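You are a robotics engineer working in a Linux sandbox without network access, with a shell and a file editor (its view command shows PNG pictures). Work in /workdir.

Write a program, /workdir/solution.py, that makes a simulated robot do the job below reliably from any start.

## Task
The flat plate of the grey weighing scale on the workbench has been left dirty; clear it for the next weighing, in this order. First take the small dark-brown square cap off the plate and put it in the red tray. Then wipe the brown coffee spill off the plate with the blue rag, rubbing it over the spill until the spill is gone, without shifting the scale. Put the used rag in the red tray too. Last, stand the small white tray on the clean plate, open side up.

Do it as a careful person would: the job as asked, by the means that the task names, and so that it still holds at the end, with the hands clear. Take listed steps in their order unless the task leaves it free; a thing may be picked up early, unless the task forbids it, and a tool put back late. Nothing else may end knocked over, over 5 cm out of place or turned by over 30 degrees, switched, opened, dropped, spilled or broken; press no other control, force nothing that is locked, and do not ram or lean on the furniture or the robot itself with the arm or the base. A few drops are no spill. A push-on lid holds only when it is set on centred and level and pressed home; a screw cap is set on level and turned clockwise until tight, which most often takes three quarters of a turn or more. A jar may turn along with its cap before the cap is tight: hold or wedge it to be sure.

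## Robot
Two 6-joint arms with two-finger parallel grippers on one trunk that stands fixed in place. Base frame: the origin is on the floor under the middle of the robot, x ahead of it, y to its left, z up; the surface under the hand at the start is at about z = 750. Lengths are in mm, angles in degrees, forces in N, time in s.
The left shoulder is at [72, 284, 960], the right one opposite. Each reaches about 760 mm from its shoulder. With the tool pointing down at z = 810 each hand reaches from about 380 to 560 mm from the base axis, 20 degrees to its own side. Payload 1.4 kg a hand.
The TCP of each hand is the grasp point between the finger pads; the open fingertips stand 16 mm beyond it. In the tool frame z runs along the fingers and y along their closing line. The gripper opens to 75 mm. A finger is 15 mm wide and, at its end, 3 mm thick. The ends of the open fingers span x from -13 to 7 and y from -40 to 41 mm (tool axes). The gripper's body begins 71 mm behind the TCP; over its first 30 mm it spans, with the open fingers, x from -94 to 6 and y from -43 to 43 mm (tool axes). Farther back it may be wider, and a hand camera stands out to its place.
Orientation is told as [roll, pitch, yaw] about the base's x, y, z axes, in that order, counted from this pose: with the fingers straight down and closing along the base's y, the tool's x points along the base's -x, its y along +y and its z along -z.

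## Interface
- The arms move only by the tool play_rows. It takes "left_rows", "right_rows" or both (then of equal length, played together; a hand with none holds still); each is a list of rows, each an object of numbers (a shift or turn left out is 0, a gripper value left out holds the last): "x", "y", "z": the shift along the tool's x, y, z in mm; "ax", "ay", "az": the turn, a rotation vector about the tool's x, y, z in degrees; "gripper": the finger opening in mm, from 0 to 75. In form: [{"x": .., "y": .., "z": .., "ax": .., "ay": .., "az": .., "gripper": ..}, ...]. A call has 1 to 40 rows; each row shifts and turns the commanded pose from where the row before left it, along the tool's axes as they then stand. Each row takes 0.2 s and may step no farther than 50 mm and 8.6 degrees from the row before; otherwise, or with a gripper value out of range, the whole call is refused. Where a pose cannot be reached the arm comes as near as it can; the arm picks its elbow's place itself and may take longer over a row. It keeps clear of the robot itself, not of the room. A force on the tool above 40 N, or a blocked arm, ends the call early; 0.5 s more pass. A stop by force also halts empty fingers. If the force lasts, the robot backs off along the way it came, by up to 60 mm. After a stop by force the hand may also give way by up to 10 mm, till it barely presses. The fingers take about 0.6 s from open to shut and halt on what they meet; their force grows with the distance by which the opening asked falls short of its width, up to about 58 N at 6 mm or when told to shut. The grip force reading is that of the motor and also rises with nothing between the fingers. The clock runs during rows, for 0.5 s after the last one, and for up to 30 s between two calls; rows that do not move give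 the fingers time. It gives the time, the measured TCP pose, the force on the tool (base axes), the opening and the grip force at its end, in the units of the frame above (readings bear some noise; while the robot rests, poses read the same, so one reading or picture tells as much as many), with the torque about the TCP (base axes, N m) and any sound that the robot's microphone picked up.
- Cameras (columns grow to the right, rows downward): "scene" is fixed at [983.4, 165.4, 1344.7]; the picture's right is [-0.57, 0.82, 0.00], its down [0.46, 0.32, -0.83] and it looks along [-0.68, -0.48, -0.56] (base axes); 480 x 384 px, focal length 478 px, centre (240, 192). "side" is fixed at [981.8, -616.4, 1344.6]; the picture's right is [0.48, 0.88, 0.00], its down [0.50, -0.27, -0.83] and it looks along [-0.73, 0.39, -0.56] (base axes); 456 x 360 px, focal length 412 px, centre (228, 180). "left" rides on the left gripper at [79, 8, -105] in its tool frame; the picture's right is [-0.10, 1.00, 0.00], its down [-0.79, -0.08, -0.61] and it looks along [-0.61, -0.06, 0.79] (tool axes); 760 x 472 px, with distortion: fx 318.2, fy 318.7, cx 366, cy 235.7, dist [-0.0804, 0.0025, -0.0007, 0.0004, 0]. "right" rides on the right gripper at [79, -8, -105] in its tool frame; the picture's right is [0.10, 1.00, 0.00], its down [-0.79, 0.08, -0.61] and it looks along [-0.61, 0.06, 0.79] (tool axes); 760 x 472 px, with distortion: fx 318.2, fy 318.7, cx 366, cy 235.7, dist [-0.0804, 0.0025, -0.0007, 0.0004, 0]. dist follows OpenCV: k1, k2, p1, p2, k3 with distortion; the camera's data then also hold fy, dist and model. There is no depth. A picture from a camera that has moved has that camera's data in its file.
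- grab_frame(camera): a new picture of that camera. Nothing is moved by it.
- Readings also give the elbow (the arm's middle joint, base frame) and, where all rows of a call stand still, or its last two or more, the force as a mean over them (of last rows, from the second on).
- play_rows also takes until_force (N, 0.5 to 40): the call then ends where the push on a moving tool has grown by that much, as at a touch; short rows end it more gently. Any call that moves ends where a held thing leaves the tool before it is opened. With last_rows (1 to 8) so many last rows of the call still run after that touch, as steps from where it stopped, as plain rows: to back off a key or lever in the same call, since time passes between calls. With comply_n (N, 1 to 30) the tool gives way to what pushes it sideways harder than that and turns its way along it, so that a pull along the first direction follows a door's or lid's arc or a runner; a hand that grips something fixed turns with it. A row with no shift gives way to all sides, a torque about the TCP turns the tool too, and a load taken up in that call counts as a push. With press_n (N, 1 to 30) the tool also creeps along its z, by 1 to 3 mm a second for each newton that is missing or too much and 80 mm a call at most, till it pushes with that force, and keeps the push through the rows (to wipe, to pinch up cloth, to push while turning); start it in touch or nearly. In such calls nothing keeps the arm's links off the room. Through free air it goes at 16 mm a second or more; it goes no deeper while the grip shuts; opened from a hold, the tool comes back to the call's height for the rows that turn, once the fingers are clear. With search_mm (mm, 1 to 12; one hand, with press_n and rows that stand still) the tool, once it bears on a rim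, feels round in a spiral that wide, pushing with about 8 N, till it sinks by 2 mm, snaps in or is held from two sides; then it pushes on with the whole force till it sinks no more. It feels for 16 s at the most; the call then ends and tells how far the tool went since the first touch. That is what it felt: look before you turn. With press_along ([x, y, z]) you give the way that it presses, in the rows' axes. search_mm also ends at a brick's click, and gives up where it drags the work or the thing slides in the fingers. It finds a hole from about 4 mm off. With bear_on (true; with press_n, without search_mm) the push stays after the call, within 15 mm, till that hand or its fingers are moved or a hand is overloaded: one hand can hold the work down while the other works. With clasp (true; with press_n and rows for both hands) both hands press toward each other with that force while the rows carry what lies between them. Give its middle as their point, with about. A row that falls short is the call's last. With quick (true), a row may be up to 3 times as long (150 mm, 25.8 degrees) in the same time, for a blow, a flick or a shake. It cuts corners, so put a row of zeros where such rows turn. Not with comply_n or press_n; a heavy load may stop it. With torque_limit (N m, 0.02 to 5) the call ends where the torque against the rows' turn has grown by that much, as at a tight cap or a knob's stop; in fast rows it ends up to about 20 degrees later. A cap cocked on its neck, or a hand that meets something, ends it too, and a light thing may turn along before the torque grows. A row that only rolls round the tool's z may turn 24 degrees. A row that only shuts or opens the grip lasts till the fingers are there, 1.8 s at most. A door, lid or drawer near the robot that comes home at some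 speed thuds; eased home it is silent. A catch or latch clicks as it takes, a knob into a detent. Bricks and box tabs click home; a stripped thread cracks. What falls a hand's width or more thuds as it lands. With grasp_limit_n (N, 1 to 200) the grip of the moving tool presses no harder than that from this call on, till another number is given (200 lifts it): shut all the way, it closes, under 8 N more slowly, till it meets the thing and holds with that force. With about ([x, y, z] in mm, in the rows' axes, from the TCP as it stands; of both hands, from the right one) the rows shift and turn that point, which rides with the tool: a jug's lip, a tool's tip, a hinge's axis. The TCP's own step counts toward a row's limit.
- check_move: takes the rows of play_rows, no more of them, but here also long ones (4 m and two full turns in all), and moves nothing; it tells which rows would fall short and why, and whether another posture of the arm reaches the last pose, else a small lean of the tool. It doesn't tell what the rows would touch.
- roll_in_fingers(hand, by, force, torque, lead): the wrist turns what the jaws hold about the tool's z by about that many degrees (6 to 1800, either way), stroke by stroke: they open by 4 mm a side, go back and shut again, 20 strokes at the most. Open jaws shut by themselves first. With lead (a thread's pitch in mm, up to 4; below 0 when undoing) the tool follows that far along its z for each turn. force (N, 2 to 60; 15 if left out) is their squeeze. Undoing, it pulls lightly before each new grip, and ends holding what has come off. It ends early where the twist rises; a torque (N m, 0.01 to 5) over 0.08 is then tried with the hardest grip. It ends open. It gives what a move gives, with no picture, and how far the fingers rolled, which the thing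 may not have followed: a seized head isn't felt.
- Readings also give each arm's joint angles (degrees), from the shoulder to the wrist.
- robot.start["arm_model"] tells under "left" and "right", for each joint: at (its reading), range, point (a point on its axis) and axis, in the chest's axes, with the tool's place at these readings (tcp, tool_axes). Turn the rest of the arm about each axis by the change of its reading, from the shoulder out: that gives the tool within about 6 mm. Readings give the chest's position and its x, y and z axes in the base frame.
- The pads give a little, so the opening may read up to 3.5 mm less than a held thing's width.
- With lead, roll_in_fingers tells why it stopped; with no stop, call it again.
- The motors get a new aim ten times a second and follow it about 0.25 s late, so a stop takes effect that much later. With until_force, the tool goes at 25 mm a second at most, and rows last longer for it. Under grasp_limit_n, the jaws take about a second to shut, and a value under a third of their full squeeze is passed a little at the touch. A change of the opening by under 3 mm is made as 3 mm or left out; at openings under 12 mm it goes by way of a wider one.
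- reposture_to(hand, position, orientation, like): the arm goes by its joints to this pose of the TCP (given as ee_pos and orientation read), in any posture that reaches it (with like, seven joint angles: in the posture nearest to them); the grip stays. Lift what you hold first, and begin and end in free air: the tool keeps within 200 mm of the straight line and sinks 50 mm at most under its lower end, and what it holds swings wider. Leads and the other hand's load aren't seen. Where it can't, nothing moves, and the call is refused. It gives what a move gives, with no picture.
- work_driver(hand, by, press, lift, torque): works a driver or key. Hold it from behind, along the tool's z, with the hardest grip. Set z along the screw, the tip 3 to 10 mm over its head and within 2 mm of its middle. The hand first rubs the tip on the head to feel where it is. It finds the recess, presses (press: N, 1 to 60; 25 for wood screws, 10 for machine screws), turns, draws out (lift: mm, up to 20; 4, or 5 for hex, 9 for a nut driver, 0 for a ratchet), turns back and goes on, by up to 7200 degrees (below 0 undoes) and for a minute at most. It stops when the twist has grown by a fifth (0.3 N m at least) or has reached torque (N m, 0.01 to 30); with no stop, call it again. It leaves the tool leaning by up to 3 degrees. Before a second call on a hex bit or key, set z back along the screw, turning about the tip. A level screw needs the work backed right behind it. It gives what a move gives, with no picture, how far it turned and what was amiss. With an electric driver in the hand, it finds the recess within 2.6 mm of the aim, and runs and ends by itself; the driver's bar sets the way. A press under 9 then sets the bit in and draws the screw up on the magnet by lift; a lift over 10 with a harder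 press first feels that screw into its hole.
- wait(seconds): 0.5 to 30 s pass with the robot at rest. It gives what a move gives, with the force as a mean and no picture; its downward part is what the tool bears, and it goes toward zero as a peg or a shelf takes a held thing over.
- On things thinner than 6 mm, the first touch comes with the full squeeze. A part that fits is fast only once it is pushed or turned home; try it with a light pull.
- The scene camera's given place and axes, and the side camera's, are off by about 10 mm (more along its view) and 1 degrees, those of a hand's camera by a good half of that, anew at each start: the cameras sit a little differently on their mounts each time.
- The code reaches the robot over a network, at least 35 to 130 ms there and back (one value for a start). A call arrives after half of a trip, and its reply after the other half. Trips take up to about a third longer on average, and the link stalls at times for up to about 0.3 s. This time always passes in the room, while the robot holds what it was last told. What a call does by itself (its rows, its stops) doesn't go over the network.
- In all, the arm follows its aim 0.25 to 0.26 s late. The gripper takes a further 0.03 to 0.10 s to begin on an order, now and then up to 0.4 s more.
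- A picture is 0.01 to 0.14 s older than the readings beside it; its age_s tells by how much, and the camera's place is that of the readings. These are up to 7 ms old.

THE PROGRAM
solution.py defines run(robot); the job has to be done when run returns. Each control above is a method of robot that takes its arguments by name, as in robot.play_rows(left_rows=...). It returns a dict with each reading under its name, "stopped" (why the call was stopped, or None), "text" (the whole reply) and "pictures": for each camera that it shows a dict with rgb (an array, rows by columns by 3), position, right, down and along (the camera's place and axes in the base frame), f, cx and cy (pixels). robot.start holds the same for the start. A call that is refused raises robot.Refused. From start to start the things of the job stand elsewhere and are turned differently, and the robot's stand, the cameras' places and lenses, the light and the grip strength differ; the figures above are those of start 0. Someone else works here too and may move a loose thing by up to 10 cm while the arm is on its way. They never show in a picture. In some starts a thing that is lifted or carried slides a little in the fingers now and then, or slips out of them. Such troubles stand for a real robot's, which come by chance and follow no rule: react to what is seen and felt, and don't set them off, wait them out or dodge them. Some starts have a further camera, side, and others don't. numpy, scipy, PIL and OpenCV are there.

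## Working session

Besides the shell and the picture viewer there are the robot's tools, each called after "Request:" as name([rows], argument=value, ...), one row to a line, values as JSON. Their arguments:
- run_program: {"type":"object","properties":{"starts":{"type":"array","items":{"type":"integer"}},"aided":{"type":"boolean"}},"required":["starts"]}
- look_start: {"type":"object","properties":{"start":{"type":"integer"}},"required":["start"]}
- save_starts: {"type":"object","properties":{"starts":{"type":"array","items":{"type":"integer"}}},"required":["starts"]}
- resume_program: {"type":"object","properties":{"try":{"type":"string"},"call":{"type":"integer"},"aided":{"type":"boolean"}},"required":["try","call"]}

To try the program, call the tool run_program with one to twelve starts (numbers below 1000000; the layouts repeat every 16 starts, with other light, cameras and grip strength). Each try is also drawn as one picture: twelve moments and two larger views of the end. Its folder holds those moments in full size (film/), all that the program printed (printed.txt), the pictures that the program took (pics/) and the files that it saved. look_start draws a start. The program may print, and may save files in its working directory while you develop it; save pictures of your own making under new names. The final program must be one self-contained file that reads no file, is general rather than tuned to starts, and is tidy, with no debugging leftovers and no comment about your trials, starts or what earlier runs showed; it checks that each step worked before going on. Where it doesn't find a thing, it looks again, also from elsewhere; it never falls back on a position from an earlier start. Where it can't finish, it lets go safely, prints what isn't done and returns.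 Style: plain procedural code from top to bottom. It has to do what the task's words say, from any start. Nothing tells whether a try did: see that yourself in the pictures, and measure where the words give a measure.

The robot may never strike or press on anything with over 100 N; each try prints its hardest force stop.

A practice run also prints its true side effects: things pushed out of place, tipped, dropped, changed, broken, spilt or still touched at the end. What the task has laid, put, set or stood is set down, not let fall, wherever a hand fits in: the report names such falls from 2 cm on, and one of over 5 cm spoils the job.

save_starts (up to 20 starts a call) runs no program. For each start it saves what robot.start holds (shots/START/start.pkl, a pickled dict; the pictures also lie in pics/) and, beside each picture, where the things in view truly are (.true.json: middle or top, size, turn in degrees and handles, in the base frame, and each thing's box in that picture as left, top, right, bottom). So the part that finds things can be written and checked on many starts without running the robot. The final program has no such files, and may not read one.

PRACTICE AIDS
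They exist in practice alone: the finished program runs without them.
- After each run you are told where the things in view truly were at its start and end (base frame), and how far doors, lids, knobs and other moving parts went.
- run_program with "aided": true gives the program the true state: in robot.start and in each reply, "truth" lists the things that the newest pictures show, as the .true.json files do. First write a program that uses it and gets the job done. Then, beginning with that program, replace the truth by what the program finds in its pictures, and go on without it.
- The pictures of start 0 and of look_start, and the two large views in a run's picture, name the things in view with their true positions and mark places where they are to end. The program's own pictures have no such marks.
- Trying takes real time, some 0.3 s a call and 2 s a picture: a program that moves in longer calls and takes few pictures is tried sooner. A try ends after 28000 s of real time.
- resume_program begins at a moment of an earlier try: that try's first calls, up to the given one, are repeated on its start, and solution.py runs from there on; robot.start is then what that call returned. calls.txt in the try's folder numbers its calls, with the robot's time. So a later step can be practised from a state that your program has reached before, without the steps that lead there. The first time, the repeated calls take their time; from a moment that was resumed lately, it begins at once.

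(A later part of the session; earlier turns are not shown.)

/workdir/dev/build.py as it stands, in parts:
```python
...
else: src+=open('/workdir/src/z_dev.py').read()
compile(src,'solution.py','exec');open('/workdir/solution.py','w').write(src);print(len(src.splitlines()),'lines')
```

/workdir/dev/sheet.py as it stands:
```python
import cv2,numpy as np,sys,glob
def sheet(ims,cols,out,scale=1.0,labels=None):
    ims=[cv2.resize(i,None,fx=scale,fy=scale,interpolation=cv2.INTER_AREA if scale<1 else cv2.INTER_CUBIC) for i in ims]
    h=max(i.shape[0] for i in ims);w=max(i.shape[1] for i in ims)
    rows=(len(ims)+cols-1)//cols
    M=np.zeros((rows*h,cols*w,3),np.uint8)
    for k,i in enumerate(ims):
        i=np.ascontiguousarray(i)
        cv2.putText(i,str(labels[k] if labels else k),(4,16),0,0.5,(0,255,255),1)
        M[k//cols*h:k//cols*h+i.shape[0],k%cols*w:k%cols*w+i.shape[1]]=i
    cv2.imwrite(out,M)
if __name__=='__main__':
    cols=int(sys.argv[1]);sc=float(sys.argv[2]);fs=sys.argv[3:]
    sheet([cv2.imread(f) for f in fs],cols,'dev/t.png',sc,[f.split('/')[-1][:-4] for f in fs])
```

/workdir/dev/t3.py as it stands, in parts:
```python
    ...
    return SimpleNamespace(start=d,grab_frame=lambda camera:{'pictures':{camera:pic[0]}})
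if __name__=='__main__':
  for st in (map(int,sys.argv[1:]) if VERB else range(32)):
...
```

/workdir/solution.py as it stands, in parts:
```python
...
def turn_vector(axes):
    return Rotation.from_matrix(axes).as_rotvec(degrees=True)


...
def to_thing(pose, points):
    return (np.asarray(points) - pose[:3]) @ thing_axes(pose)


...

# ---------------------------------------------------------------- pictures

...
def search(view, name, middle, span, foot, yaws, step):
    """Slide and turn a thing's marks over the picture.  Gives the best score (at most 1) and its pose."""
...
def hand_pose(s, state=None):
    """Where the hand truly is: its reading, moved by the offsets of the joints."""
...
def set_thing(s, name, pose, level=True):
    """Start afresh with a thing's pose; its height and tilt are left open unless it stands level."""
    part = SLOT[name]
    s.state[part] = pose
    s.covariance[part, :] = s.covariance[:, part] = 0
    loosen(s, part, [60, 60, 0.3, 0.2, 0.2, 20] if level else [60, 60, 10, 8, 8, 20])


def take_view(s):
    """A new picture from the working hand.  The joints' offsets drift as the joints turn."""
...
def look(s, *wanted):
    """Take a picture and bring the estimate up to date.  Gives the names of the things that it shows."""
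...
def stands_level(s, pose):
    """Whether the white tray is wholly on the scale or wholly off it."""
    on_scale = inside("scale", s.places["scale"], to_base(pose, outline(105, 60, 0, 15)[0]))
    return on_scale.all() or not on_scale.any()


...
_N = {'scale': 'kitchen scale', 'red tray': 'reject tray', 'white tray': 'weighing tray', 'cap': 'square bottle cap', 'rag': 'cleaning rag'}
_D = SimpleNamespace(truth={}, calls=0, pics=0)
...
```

View /workdir/dev/t.png

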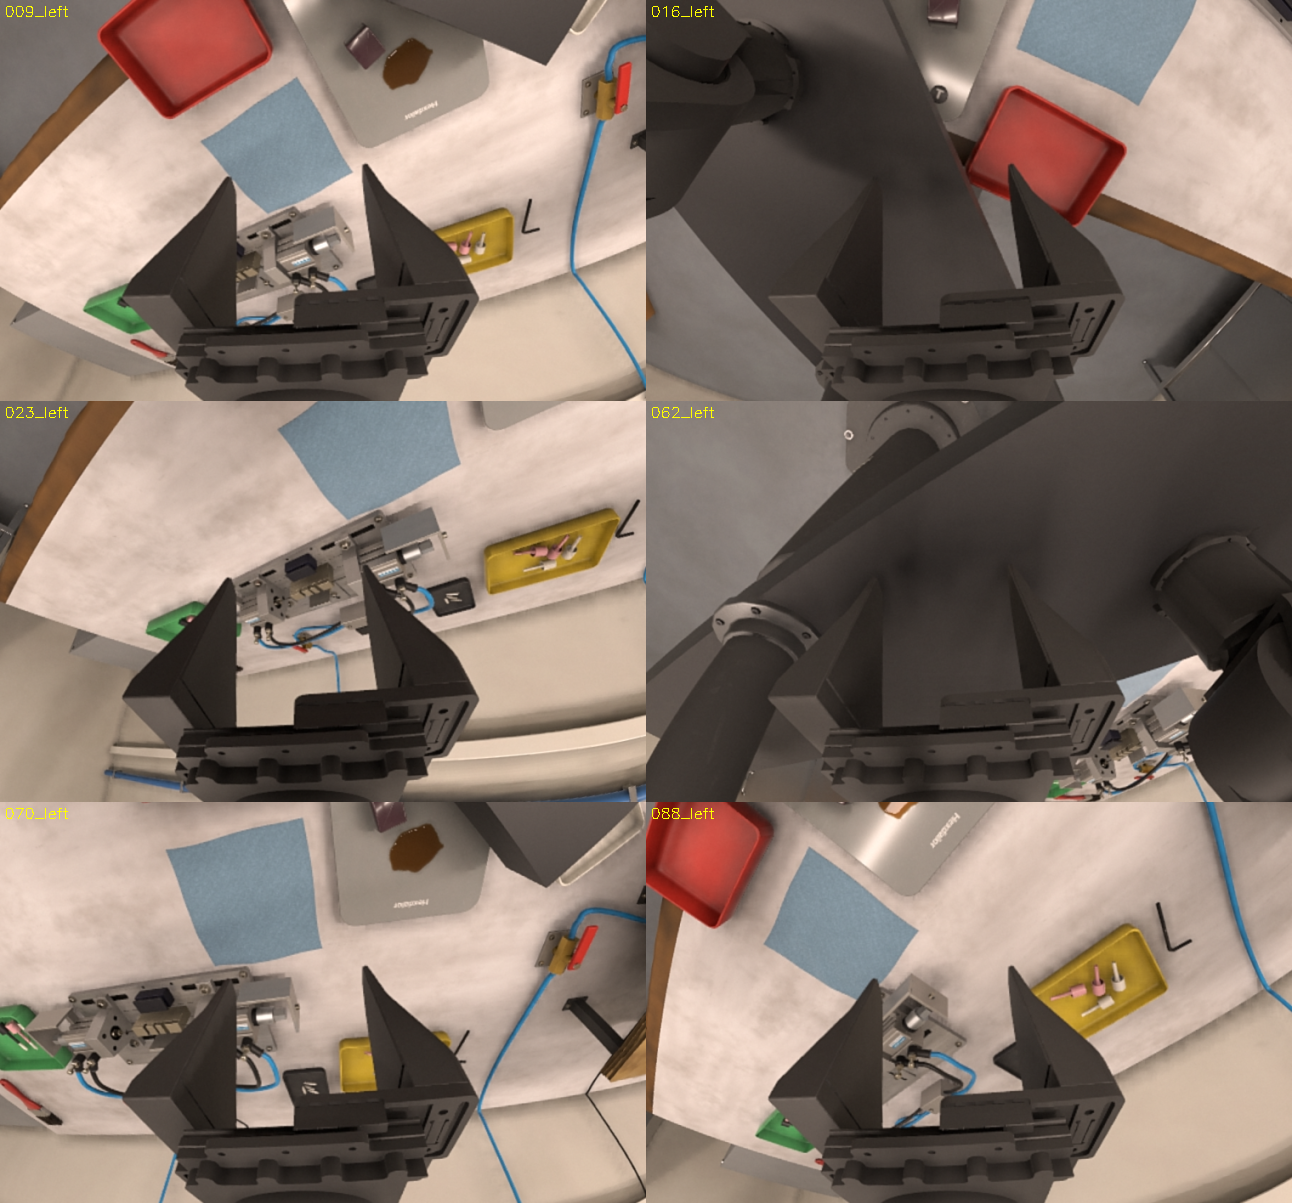

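```bash
cd /workdir && sed -n 176,219p runs/010_start2/log.txt | cut -c1-200; python3 dev/sheet.py 2 0.85 $(ls runs/010_start2/v*.jpg | sed -n '14,19p')
```

```text
       rag None 
    option -6.78 0.0 [ 249.1 -389.9  890. ] [209.4 -25.5 -69.9   0.   -0.   15.    0. ]
      check 0 0 5 6 every row is in reach
  [58] 65.5 move [ 277.8 -383.4  888.6] [-1.2 -0.6 12.3 -0.1] off [-3.1 -1.4  4. ] F [2.8, -0.1, -0.6] gap 74.9 0.1   
  [59] 66.5 move [ 250.6 -389.9  889.7] [-0.3 -0.5 14.7 -0.1] off [-1.5  0.   0.3] F [5.3, -2.1, -0.1] gap 74.9 0.0   
   search scale 0.74 (array([ 384.1, -317.6,  750.1,    0.1,    0.3,  178.9]), False)
   search red tray 0.48 (array([ 204.2, -232.4,  749.9,   -0.1,   -0. ,   -1.7]), False)
   search white tray -1.0 None
   fit {'scale': array([0.8, 0.8]), 'red tray': array([0.6, 0.6])}
  [60] look ['scale', 'red tray'] dq [-0.4 -1.   0.   1.2 -0.6 -0.4  2.8] tcp err [-2.5  3.2 -0.3] mount [-0.1 -0.6  0.2 -4.9 -2.1  2.5]
       scale [ 392.5 -319.7  750.1    0.2    0.4  180.7] err [-7.5  0.3  0.1] yaw 0.7 rel [0. 0. 0.] tilt 0 
       red tray [ 211.5 -235.7  750.    -0.1    0.     0.2] err [-8.5 -0.7 -0. ] yaw 0.2 rel [ 0.  -1.1 -1.7] tilt 0 
   rag 4390 0.57 [ 202.5 -388.3  750.     0.     0.     3. ]
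       rag [ 202.5 -388.3  750.     0.     0.     3. ] err [-5.5 -0.3  0. ] yaw 3.0 rel [-1.3 -1.6 -1.2] tilt None [[131.0, -466.0, 753.0], [288.0, -463.0, 751.0], [287.0, -306.0, 751.0], [130.0, -309
    option 0.59 0.37 [ 199.5 -388.4  895. ] [165.2 -32.4 -64.9  35.4   0.    0.    0. ]
      check 0 0 3 15 every row is in reach
  [62] 69.1 move [ 195.9 -388.1  843.2] [35.7  0.5  0.3  0. ] off [ 3.7 -0.3 -1.2] F [3.6, -0.2, -0.4] gap 74.9 0.0   
   search scale 0.21 (array([ 372.5, -317.7,  750.1,    0.2,    0.4,  178.7]), False)
   search red tray 0.16 (array([ 207.5, -235.7,  750. ,   -0.1,    0. ,   -1.8]), False)
   search white tray -1.0 None
   fit {'scale': array([0.2, 0.2]), 'red tray': array([0.3, 0.3])}
  [63] look ['scale', 'red tray'] dq [-0.1 -1.6  0.  -0.3  0.1 -0.6  1.2] tcp err [4.8 0.4 4.8] mount [-0.  -0.7  0.2 -5.2 -2.1  2.8]
       scale [ 392.8 -319.5  750.1    0.2    0.4  180.7] err [-7.2  0.5  0.1] yaw 0.7 rel [0. 0. 0.] tilt 0 
       red tray [ 223.8 -234.8  749.9   -0.1   -0.     3.5] err [ 3.8  0.2 -0.1] yaw 3.5 rel [-12.   -1.9  -1.7] tilt 0 
   rag 2052 0.35 [ 218.8 -396.3  750.     0.     0.     0. ]
       rag [ 218.8 -396.3  750.     0.     0.     0. ] err [10.8 -8.3  0. ] yaw 0.0 rel [-16.9   6.5  -1.1] tilt None [[131.0, -466.0, 753.0], [288.0, -463.0, 751.0], [287.0, -306.0, 751.0], [130.0, -
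  approach rag 22.240810690976463
  [64] 70.8 move [ 204.2 -391.7  849.3] [37.5  0.1 -1.2 -0. ] off  F [2.1, -0.4, 0.2] gap 59.8 0.2   
  [65] 71.7 move [ 212.7 -394.   841.7] [31.8  0.3  0.   0. ] off [ 3.1 -2.4  0.3] F [-4.5, 2.2, -0.3] gap 59.8 0.0   
  [66] 72.5 move [ 216.6 -396.3  841.4] [31.6 -0.  -0.1  0. ] off [-0.8 -0.   0.6] F [-3.2, 0.9, 0.0] gap 59.8 0.0   
  close in rag 0.0
  [67] 73.8 move [ 220.8 -397.6  812.1] [31.4 -0.2 -0.8  0. ] off [-5.1  1.3 -3.1] F [-2.6, 0.7, 2.2] gap 59.8 0.1   
  [68] 74.6 move [ 215.4 -396.1  807.9] [31.6  0.1  0.1  0. ] off [ 0.4 -0.2  1.1] F [2.3, 0.2, 1.4] gap 59.8 0.2   
   search scale 0.18 (array([ 394.8, -319.5,  750.1,    0.2,    0.4,  178.7]), False)
   search red tray 0.35 (array([ 221.8, -234.8,  749.9,   -0.1,   -0. ,    3.5]), False)
   search white tray -1.0 None
   fit {'scale': array([0.2, 0.2]), 'red tray': array([0.3, 0.3])}
  [69] look ['scale', 'red tray'] dq [ 0.1 -1.6  0.  -0.4  0.1 -0.5  0.9] tcp err [ 6.6 -0.7  5.2] mount [-0.1 -0.6  0.2 -5.2 -2.1  2.7]
       scale [ 392.9 -319.6  750.1    0.2    0.4  180.7] err [-7.1  0.4  0.1] yaw 0.7 rel [0. 0. 0.] tilt 0 
       red tray [ 221.4 -235.4  749.9   -0.2   -0.     3.9] err [ 1.4 -0.4 -0.1] yaw 3.9 rel [-9.7 -1.5 -1.8] tilt 0 
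   rag 828 0.17 [ 220.1 -397.4  750.     0.     0.     0. ]
       rag [ 270.1 -393.4  750.     0.     0.    90. ] err [62.1 -5.4  0. ] yaw -0.0 rel [-68.3   4.2  -0.8] tilt None [[131.0, -466.0, 753.0], [288.0, -463.0, 751.0], [287.0, -306.0, 751.0], [130.0, 
  close in rag 51.46061271119918
!!!!! the rag has moved
```

View /workdir/dev/t.png

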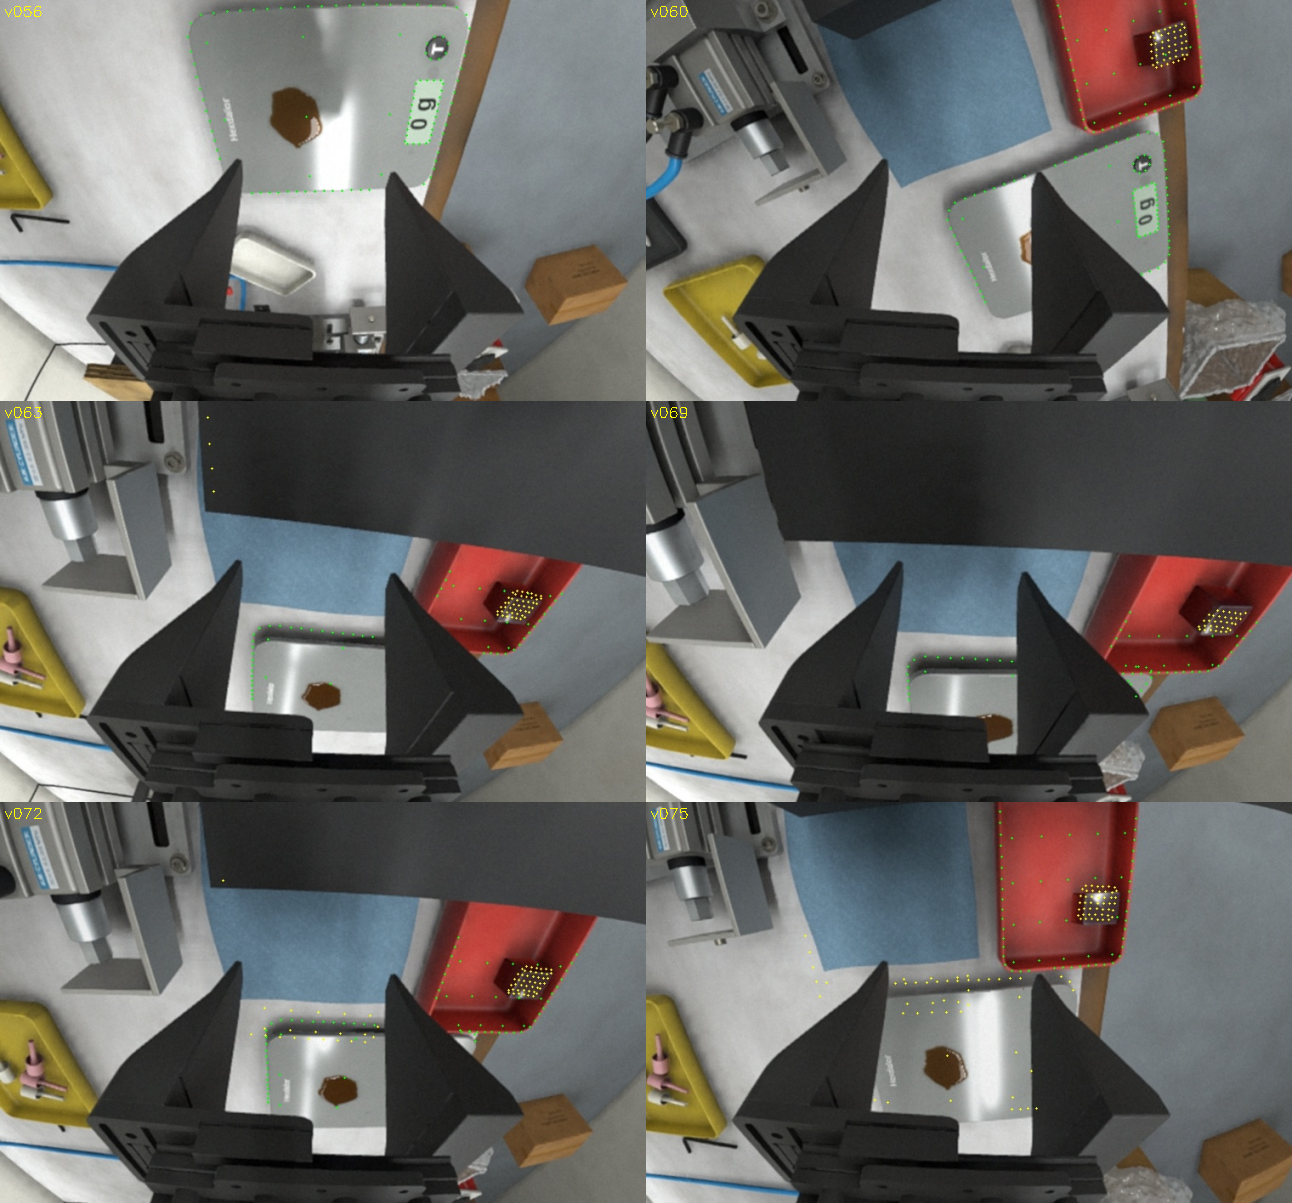

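```bash
cd /workdir && cat > dev/replay.py <<'E'
"""Sequential replay of the looks of a run with the present code."""
import sys,glob,pickle,os,re,io,importlib.util,numpy as np,cv2
from types import SimpleNamespace
def load(path='/workdir/solution.py'):
    os.makedirs('/workdir/dev/out',exist_ok=True); os.chdir('/workdir/dev/out')
    spec=importlib.util.spec_from_file_location('sol',path); m=importlib.util.module_from_spec(spec); spec.loader.exec_module(m)
    m.dev_keep=lambda *a:None
    return m
def frames(run):
    for f in sorted(glob.glob(f'/workdir/runs/{run}/k*.pkl'),key=lambda f:int(re.search(r'k(\d+)',os.path.basename(f)).group(1))):
        d,wanted,pic,truth=pickle.load(open(f,'rb'))
        pic['rgb']=cv2.imread(f[:-3]+'png')[...,::-1].copy()
        yield int(os.path.basename(f)[1:-4]),d,wanted,pic,truth
def make(m,n,d,pic,truth):
    s=SimpleNamespace(**pickle.loads(pickle.dumps(d)))
    s.robot=SimpleNamespace(grab_frame=lambda camera:{'pictures':{camera:pic}})
    m._D.truth=truth;m._D.calls=n
    return s
def rel(m,s,truth,name):
    t=truth[m._N[name]];sc=truth[m._N['scale']]
    return m.to_thing(s.places['scale'],s.places[name][:3])[:2]-m.to_thing(np.r_[sc['centre'][:2],750,0,0,sc['yaw']],np.r_[t['centre'][:2],750])[:2]
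def replay(m,run,verbose=True):
    s=None;out=[]
    for n,d,wanted,pic,truth in frames(run):
        t=make(m,n,d,pic,truth)
        if s is not None and s.hand==t.hand:
            t.state,t.covariance,t.angles=s.state,s.covariance,s.angles
            rec=t.places;t.places={k:v for k,v in s.places.items() if k in rec}
            for k in rec:
                if k not in m.SLOT: t.places[k]=rec[k]
                elif k not in t.places and s.held==k:
                    t.places[k]=rec[k];m.set_thing(t,k,rec[k],m.stands_level(t,rec[k]))
        s=t;p0,a0=m.hand_pose(s);log=[]
        m.note=lambda *a:log.append(a)
        found=m.look(s,*wanted)
        p,a=m.hand_pose(s)
        fits=' | '.join(' '.join(f"{k[:1]}{v[0]:.2f}/{v[1]:.2f}" for k,v in l[1].items()) for l in log if l[0].strip()=='fit')
        r={k[:1]:rel(m,s,truth,k) for k in found if k!='scale' and 'scale' in s.places and m._N[k] in truth}
        out.append((n,found,p-p0,m.turn_vector(a@a0.T),r))
        if verbose: print(n,'jump',p-p0,m.turn_vector(a@a0.T),'dq',s.state[:7],fits,r)
    return out
if __name__=='__main__':
    m=load()
    for run in sys.argv[1:]: print('==',run);replay(m,run)
E
time python3 dev/replay.py 010_start0 010_start2 | cut -c1-230; python3 - <<'E'
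import sys;sys.path.insert(0,'/workdir/dev')
from replay import *
m=load()
for n,d,w,pic,tr in frames('010_start2'):
    if n in(63,69,75):
        s=make(m,n,d,pic,tr);v=m.take_view(s)
        x={63:370,69:370,75:380}[n];y0={63:255,69:290,75:200}[n]
        print(n,np.round(v.planes[y0:y0+40:2,x,0]*10).astype(int))
E
```

```text
== 010_start0
10 jump [ 0.3  0.  -0.4] [ 0.  -0.1  0. ] dq [ 0.4 -1.5  0.   2.1 -4.2  1.   0.3] s0.72/0.76 {}
11 jump [ 0.1  0.  -0.1] [ 0. -0.  0.] dq [ 0.4 -1.5  0.   2.1 -4.3  1.   0.2] s0.72/0.76 {}
15 jump [-2.2 -0.   0.7] [-0.6  0.1 -0.7] dq [ 0.6 -1.8  0.   2.4 -4.   1.3  1.3] s0.30/0.33 r0.81/0.81 {'r': array([-0.1,  0.5])}
16 jump [ 0.1 -0.1  0.2] [-0.1  0.2  0.1] dq [ 0.6 -1.6  0.   2.2 -3.9  1.3  1.2] s0.31/0.34 r0.81/0.81 {'r': array([0. , 0.3])}
20 jump [ 0.8  1.4 -2.4] [-0.   0.3 -0. ] dq [ 0.8 -1.   0.   1.9 -3.8  1.4  1.4] s0.70/0.73 {}
21 jump [ 0.5 -0.2 -0.1] [-0.  -0.  -0.1] dq [ 0.8 -0.9  0.   1.8 -3.8  1.4  1.5] s0.68/0.71 {}
25 jump [ 3.4 -4.  -0.1] [-0.3 -0.7 -1. ] dq [ 0.2 -0.9  0.   1.6 -4.4  1.6  1.9] s0.55/0.83 {}
30 jump [ 2.  -0.7  0.2] [ 0.2 -0.3  0. ] dq [ 0.1 -0.7  0.   1.3 -4.5  1.4  1.8] s0.55/0.79 {}
35 jump [ 0.7 -1.4  0.3] [-0.2 -0.1 -0.1] dq [-0.1 -0.8  0.   1.2 -4.5  1.6  1.7] s0.45/0.66 {}
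40 jump [-0.9  0.8 -0.7] [ 0.   0.1 -0.2] dq [ 0.  -0.8  0.   1.4 -4.6  1.6  1.9] s0.58/0.78 {}
46 jump [0.  2.5 0.4] [ 0.5 -0.2  0.3] dq [ 0.2 -0.9  0.   1.5 -4.5  1.   1.8] s0.47/0.67 r0.76/0.76 {'r': array([-2.7,  0.4])}
51 jump [-0.1 -1.2  2. ] [-0.5  0.   0.4] dq [ 0.3 -1.1  0.   1.2 -3.8  1.5  1.6] s0.38/0.42 r0.48/0.55 {'r': array([-1.7,  1.1])}
61 jump [-0.2  0.4  0.2] [-0.2  0.1  0.4] dq [ 0.5 -1.   0.   1.1 -3.6  1.5  1.4] s0.45/0.49 r0.56/0.56 {'r': array([-1.9,  1.3])}
62 jump [ 0.2  0.1 -0.1] [-0.1  0.   0.1] dq [ 0.5 -0.9  0.   1.  -3.5  1.6  1.4] s0.45/0.49 r0.56/0.56 {'r': array([-2. ,  1.3])}
66 jump [ 0.2  0.5 -0.9] [-0.   0.  -0.4] dq [ 0.6 -0.8  0.   1.1 -3.6  1.7  1.8] s0.72/0.75 {}
67 jump [-0.2  0.3 -0.1] [-0.1  0.   0. ] dq [ 0.6 -0.8  0.   1.1 -3.7  1.7  1.9] s0.71/0.74 {}
71 jump [ 2.2 -1.3  0.6] [-0.  -0.4 -0.1] dq [ 0.5 -0.7  0.   0.7 -3.7  1.6  1.8] s0.52/0.54 r0.71/0.71 {'r': array([-0.5, -1.6])}
75 jump [10.1 -2.3  4.6] [-0.5 -1.2  1. ] dq [ 1.  -0.5  0.  -1.  -3.5  1.7  1.3] s0.23/0.23 r0.68/0.73 {'r': array([-10.5,  -1.9])}
81 jump [-2.6  1.1 -1.8] [0.4 0.9 0. ] dq [ 1.   0.1  0.  -1.1 -3.1  1.6  1.3] s0.08/0.09 r0.63/0.63 | r0.61/0.63 {'r': array([-7.4, -0.8])}
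83 jump [-1.1  0.5 -0.3] [ 0.1  0.2 -0. ] dq [ 1.   0.2  0.  -1.  -2.9  1.6  1.3] s0.11/0.13 r0.45/0.48 | r0.47/0.48 {'r': array([-6.3, -0.7])}
93 jump [-3.8  0.6 -1.6] [ 0.1  0.7 -0.5] dq [ 0.8  0.2  0.  -0.6 -2.7  1.7  1.6] s0.45/0.49 r0.98/1.00 {'r': array([-1.6, -1.8])}
97 jump [-1.5 -2.7  0.2] [ 0.   0.1 -0.2] dq [ 0.4  0.   0.  -0.3 -2.7  1.7  1.4] s0.72/0.72 {}
108 jump [ 0.2  1.2 -0.2] [ 0.1 -0.   0.2] dq [ 0.5  0.   0.  -0.2 -2.8  1.6  1.3] s0.71/0.72 {}
112 jump [-0.4 -2.4 -1. ] [-0.1  0.  -0.5] dq [ 0.2 -0.   0.   0.1 -3.   1.6  1.5] s0.58/0.64 {}
113 jump [-0.   0.1 -0.2] [-0.  -0.1 -0.1] dq [ 0.2 -0.1  0.   0.3 -3.2  1.7  1.6] s0.56/0.63 {}
117 jump [-0.3  2.9  1.2] [ 0.1 -0.1  0.4] dq [ 0.6 -0.4  0.   0.4 -3.2  1.5  1.6] s0.72/0.73 {}
128 jump [ 0.1 -0.5  0. ] [-0.  -0.1 -0. ] dq [ 0.5 -0.4  0.   0.5 -3.2  1.6  1.5] s0.70/0.70 {}
132 jump [ 15.9 -10.9   5.7] [-0.2 -1.9 -3.1] dq [-1.7 -0.3  0.  -1.4 -3.5  2.   2.4] s0.17/0.21 r0.94/0.97 {'r': array([-17.9,   5.4])}
136 jump [-2.6  2.9 -3.6] [1.  1.3 3.5] dq [-1.2  0.7  0.  -1.5 -3.3  0.8 -0.6] s0.27/0.38 r0.56/0.56 {'r': array([-15.4,   1.7])}
147 jump [-8.1  2.  -1.8] [-0.6  2.3 -0.8] dq [-0.7  1.   0.  -1.1 -1.9  0.8  0.8] s0.51/0.53 r0.71/0.71 {'r': array([-1.8,  0. ])}
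148 jump [-0.2  0.7  0.3] [-0.1  0.   0. ] dq [-0.5  1.   0.  -1.1 -1.8  0.9  1. ] s0.50/0.54 r0.71/0.71 {'r': array([-1.3, -0. ])}
152 jump [-0.5  3.8  2.1] [-0.2 -0.3  0.5] dq [ 0.1  0.5  0.  -0.9 -1.9  1.2  1.1] s0.56/0.74 {}
153 jump [ 0.   1.1 -0.3] [-0.3 -0.6 -0.1] dq [ 0.4 -0.1  0.   0.  -2.7  1.4  1.5] s0.57/0.73 w0.97/1.00 {'w': array([-0.7,  0.7])}
154 jump [-0.1  0.4 -0.3] [-0.1 -0.1 -0.1] dq [ 0.4 -0.2  0.   0.2 -2.9  1.5  1.7] s0.58/0.74 w0.98/1.00 {'w': array([-0.7,  0.9])}
158 jump [-1.2  0.4  1.2] [-0.1  0.2  0.1] dq [ 0.5 -0.4  0.   0.3 -2.6  1.6  1.5] s0.39/0.44 w0.81/0.81 {'w': array([-1.2,  0. ])}
163 jump [-1.1 -2.7 -0.3] [ 0.   0.1 -0.3] dq [ 0.2 -0.5  0.   0.6 -2.7  1.6  1.4] s0.28/0.32 w0.83/0.86 {'w': array([-1.4,  0.2])}
167 jump [-1.2 -2.2  0.6] [-0.2  0.2 -0.4] dq [ 0.  -0.7  0.   0.8 -2.6  1.9  1.7] s0.20/0.20 w0.67/0.81 {'w': array([-0.9,  3.1])}
173 jump [ 0.4  1.7 -0.4] [ 0.1 -0.1  0. ] dq [ 0.2 -0.7  0.   0.9 -2.8  1.8  1.9] s0.18/0.25 {}
178 jump [5.8 1.5 3. ] [ 0.2 -0.   0.8] dq [ 0.2 -0.2  0.  -0.6 -1.8  1.2  1.3] s0.66/0.85 r0.18/0.18 {'r': array([-1.2,  1.2])}
190 jump [0.3 1.  0.9] [0.3 0.2 0. ] dq [ 0.1 -0.1  0.  -1.  -1.5  0.9  1.4] s0.84/0.94 r0.27/0.27 w0.73/0.73 {'w': array([-0.8, -0.7]), 'r': array([-0.7, -0.9])}
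== 010_start2
9 jump [ 0.   0.1 -0.5] [ 0.1 -0.  -0.1] dq [-0.8 -0.3  0.   0.8 -1.1 -1.6  0.3] s0.96/1.00 {}
10 jump [ 0.   0.  -0.2] [ 0. -0. -0.] dq [-0.8 -0.3  0.   0.9 -1.1 -1.7  0.3] s0.95/1.00 {}
14 jump [-7.5 -3.   3.3] [-1.7  0.5 -1.1] dq [-0.6 -1.7  0.   2.  -0.2 -0.4  2. ] s0.36/0.60 r0.66/0.66 {'r': array([ 1., -2.])}
15 jump [-0.5 -0.1  0.3] [ 0.  -0.1  0.2] dq [-0.6 -1.9  0.   2.1 -0.2 -0.4  1.8] s0.41/0.62 r0.66/0.66 {'r': array([ 0.9, -1.5])}
16 jump [-0.5 -0.1  0. ] [0.  0.1 0.1] dq [-0.5 -1.9  0.   2.2 -0.2 -0.4  1.7] s0.42/0.62 r0.66/0.66 {'r': array([ 1. , -1.3])}
20 jump [ 1.   2.  -2.9] [ 0.2  0.2 -0.2] dq [-0.3 -1.2  0.   2.  -0.4 -0.6  2.1] s0.67/0.70 r0.31/0.31 {'r': array([0.4, 0.2])}
26 jump [ 1.2 -0.9 -0.1] [ 0.   0.  -0.2] dq [-0.5 -1.   0.   1.6 -0.3 -0.6  2.1] s0.68/0.73 r0.26/0.26 {'r': array([0.6, 0.3])}
28 jump [ 0.2 -1.   0.5] [-0.2  0.1  0. ] dq [-0.6 -0.9  0.   1.4 -0.1 -0.4  2. ] s0.64/0.67 r0.24/0.24 {'r': array([0.6, 0.7])}
35 jump [-0.5  1.2 -0.5] [0.1 0.2 0.1] dq [-0.4 -0.8  0.   1.4 -0.  -0.5  2. ] s0.77/0.80 r0.29/0.29 {'r': array([0.4, 0.5])}
40 jump [-1.6 -0.9 -0.3] [-0.   0.1 -0.4] dq [-0.4 -1.   0.   1.7 -0.  -0.6  2.4] s0.51/0.53 r0.42/0.47 {'r': array([-1.1,  0.4])}
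50 jump [-0.  0.  0.] [-0.1 -0.1 -0.1] dq [-0.3 -1.   0.   1.7 -0.1 -0.5  2.6] s0.49/0.54 r0.42/0.42 {'r': array([-1.3,  0.9])}
51 jump [ 0.1 -0.1  0.1] [-0.1 -0.1 -0. ] dq [-0.3 -1.   0.   1.7 -0.1 -0.3  2.7] s0.49/0.54 r0.42/0.42 {'r': array([-1.3,  1. ])}
55 jump [0.9 0.8 1.2] [-0.2 -0.5  0.1] dq [-0.1 -1.4  0.   1.9 -0.4 -0.2  2.8] s0.77/0.81 {}
56 jump [-0.3  0.4 -0. ] [-0.1  0.   0.1] dq [ 0.1 -1.4  0.   2.  -0.4 -0.1  2.9] s0.77/0.81 {}
60 jump [ 3.9 -2.5 -0.1] [ 0.1 -0.6 -0.5] dq [-0.4 -1.   0.   1.2 -0.5 -0.4  2.9] s0.75/0.79 r0.56/0.56 {'r': array([-0.1, -1. ])}
63 jump [ 8.9 -3.8  6.4] [-0.5 -1.5  2. ] dq [-0.1 -1.6  0.  -0.4 -0.  -0.6  1.2] s0.24/0.24 r0.29/0.29 {'r': array([-12.7,  -1.3])}
69 jump [-0.2 -0.6 -0.1] [-0.2  0.2  0.8] dq [ 0.1 -1.5  0.  -0.4 -0.  -0.4  0.6] s0.15/0.20 r0.35/0.35 {'r': array([-7.6,  0.2])}
72 jump [ 1.9 -0.3  1.7] [-0.1 -0.5  0.1] dq [ 0.2 -1.8  0.  -0.6  0.1 -0.5  0.6] s0.25/0.27 r0.47/0.47 {'r': array([-10.9,   0.2])}
75 jump [-4.8 -5.8 -2. ] [-0.8  0.6 -5. ] dq [-2.1 -2.   0.   0.3 -0.2 -0.3  3.5] s0.19/0.28 r0.68/0.68 {'r': array([-13.9,   3.2])}
76 jump [ 1.   1.3 -0. ] [-0.2 -0.1 -0.4] dq [-1.8 -2.   0.   0.2 -0.3 -0.3  4.2] s0.17/0.31 r0.68/0.68 {'r': array([-16. ,   1.9])}
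77 jump [0.  0.9 0.1] [-0.1  0.  -0.2] dq [-1.6 -2.   0.   0.2 -0.2 -0.3  4.6] s0.19/0.29 r0.68/0.68 {'r': array([-16.1,   1.1])}
80 jump [2.8 5.4 1.2] [0.2 0.2 4.1] dq [ 0.7 -2.1  0.   0.1  0.4 -0.3  2.9] s0.21/0.22 r0.37/0.37 {'r': array([-13.6,  -4.5])}
85 jump [-1.1 -0.9  0.3] [-0.1  0.1 -0.1] dq [ 0.5 -2.2  0.   0.1  0.5 -0.2  2.7] s0.14/0.14 r0.34/0.34 {'r': array([-11.6,  -5. ])}
88 jump [ 1.5 -0.7  0.9] [-0.  -0.2  0.2] dq [ 0.5 -2.2  0.  -0.2  0.5 -0.2  2.5] s0.24/0.25 r0.39/0.39 {'r': array([-12.1,  -3.8])}
92 jump [-0.8 -4.5 -1.4] [-0.7 -0.  -3.8] dq [-1.1 -2.3  0.   0.2  0.1 -0.1  4.8] s0.17/0.25 r0.68/0.68 {'r': array([-16.2,   0.1])}
93 jump [-0.1  1.2 -0.8] [-0.1  0.5 -0.4] dq [-1.  -1.8  0.   0.   0.3 -0.2  5.4] s0.16/0.23 r0.68/0.68 {'r': array([-15.2,  -0.8])}
96 jump [ 1.4  9.8 -0.9] [0.7 0.2 2. ] dq [ 1.2 -1.7  0.   0.2  0.4 -0.8  5.4] s0.19/0.25 r0.68/0.68 {'r': array([-12.7,  -9. ])}
97 jump [-1.6  0.4 -0.8] [ 0.   0.5 -0.1] dq [ 1.2 -1.5  0.   0.4  0.5 -0.7  5.5] s0.18/0.23 r0.68/0.68 {'r': array([-10.1,  -9.3])}
101 jump [ 5.1 -3.   2.1] [-0.5 -0.7  1.1] dq [ 1.3 -1.4  0.  -0.4  0.3 -0.6  4.6] s0.21/0.24 r0.37/0.37 {'r': array([-18.6,  -7.1])}
107 jump [-2.3 -0.4 -0.5] [0.1 0.5 0. ] dq [ 1.1 -1.2  0.  -0.4  0.6 -0.4  4.3] s0.16/0.23 r0.44/0.44 {'r': array([-13.3,  -5.8])}
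63 [  0   0   0  -2  -2  -3  -4  -5  -7  -8 -10 -11 -11 -11 -10  -6  -1   0   0   0]
69 [ -1  -1  -2  -3  -4  -6  -8 -10 -12 -13 -14 -15 -15  -9  -8  -6  -1   0   1   1]
75 [ -3  -3  -3  -4  -5  -6  -7  -8  -9 -10 -10  -7  -3   0   0   0   1   1   1   1]
real	0m36.578s
user	0m36.452s
sys	0m0.350s
```

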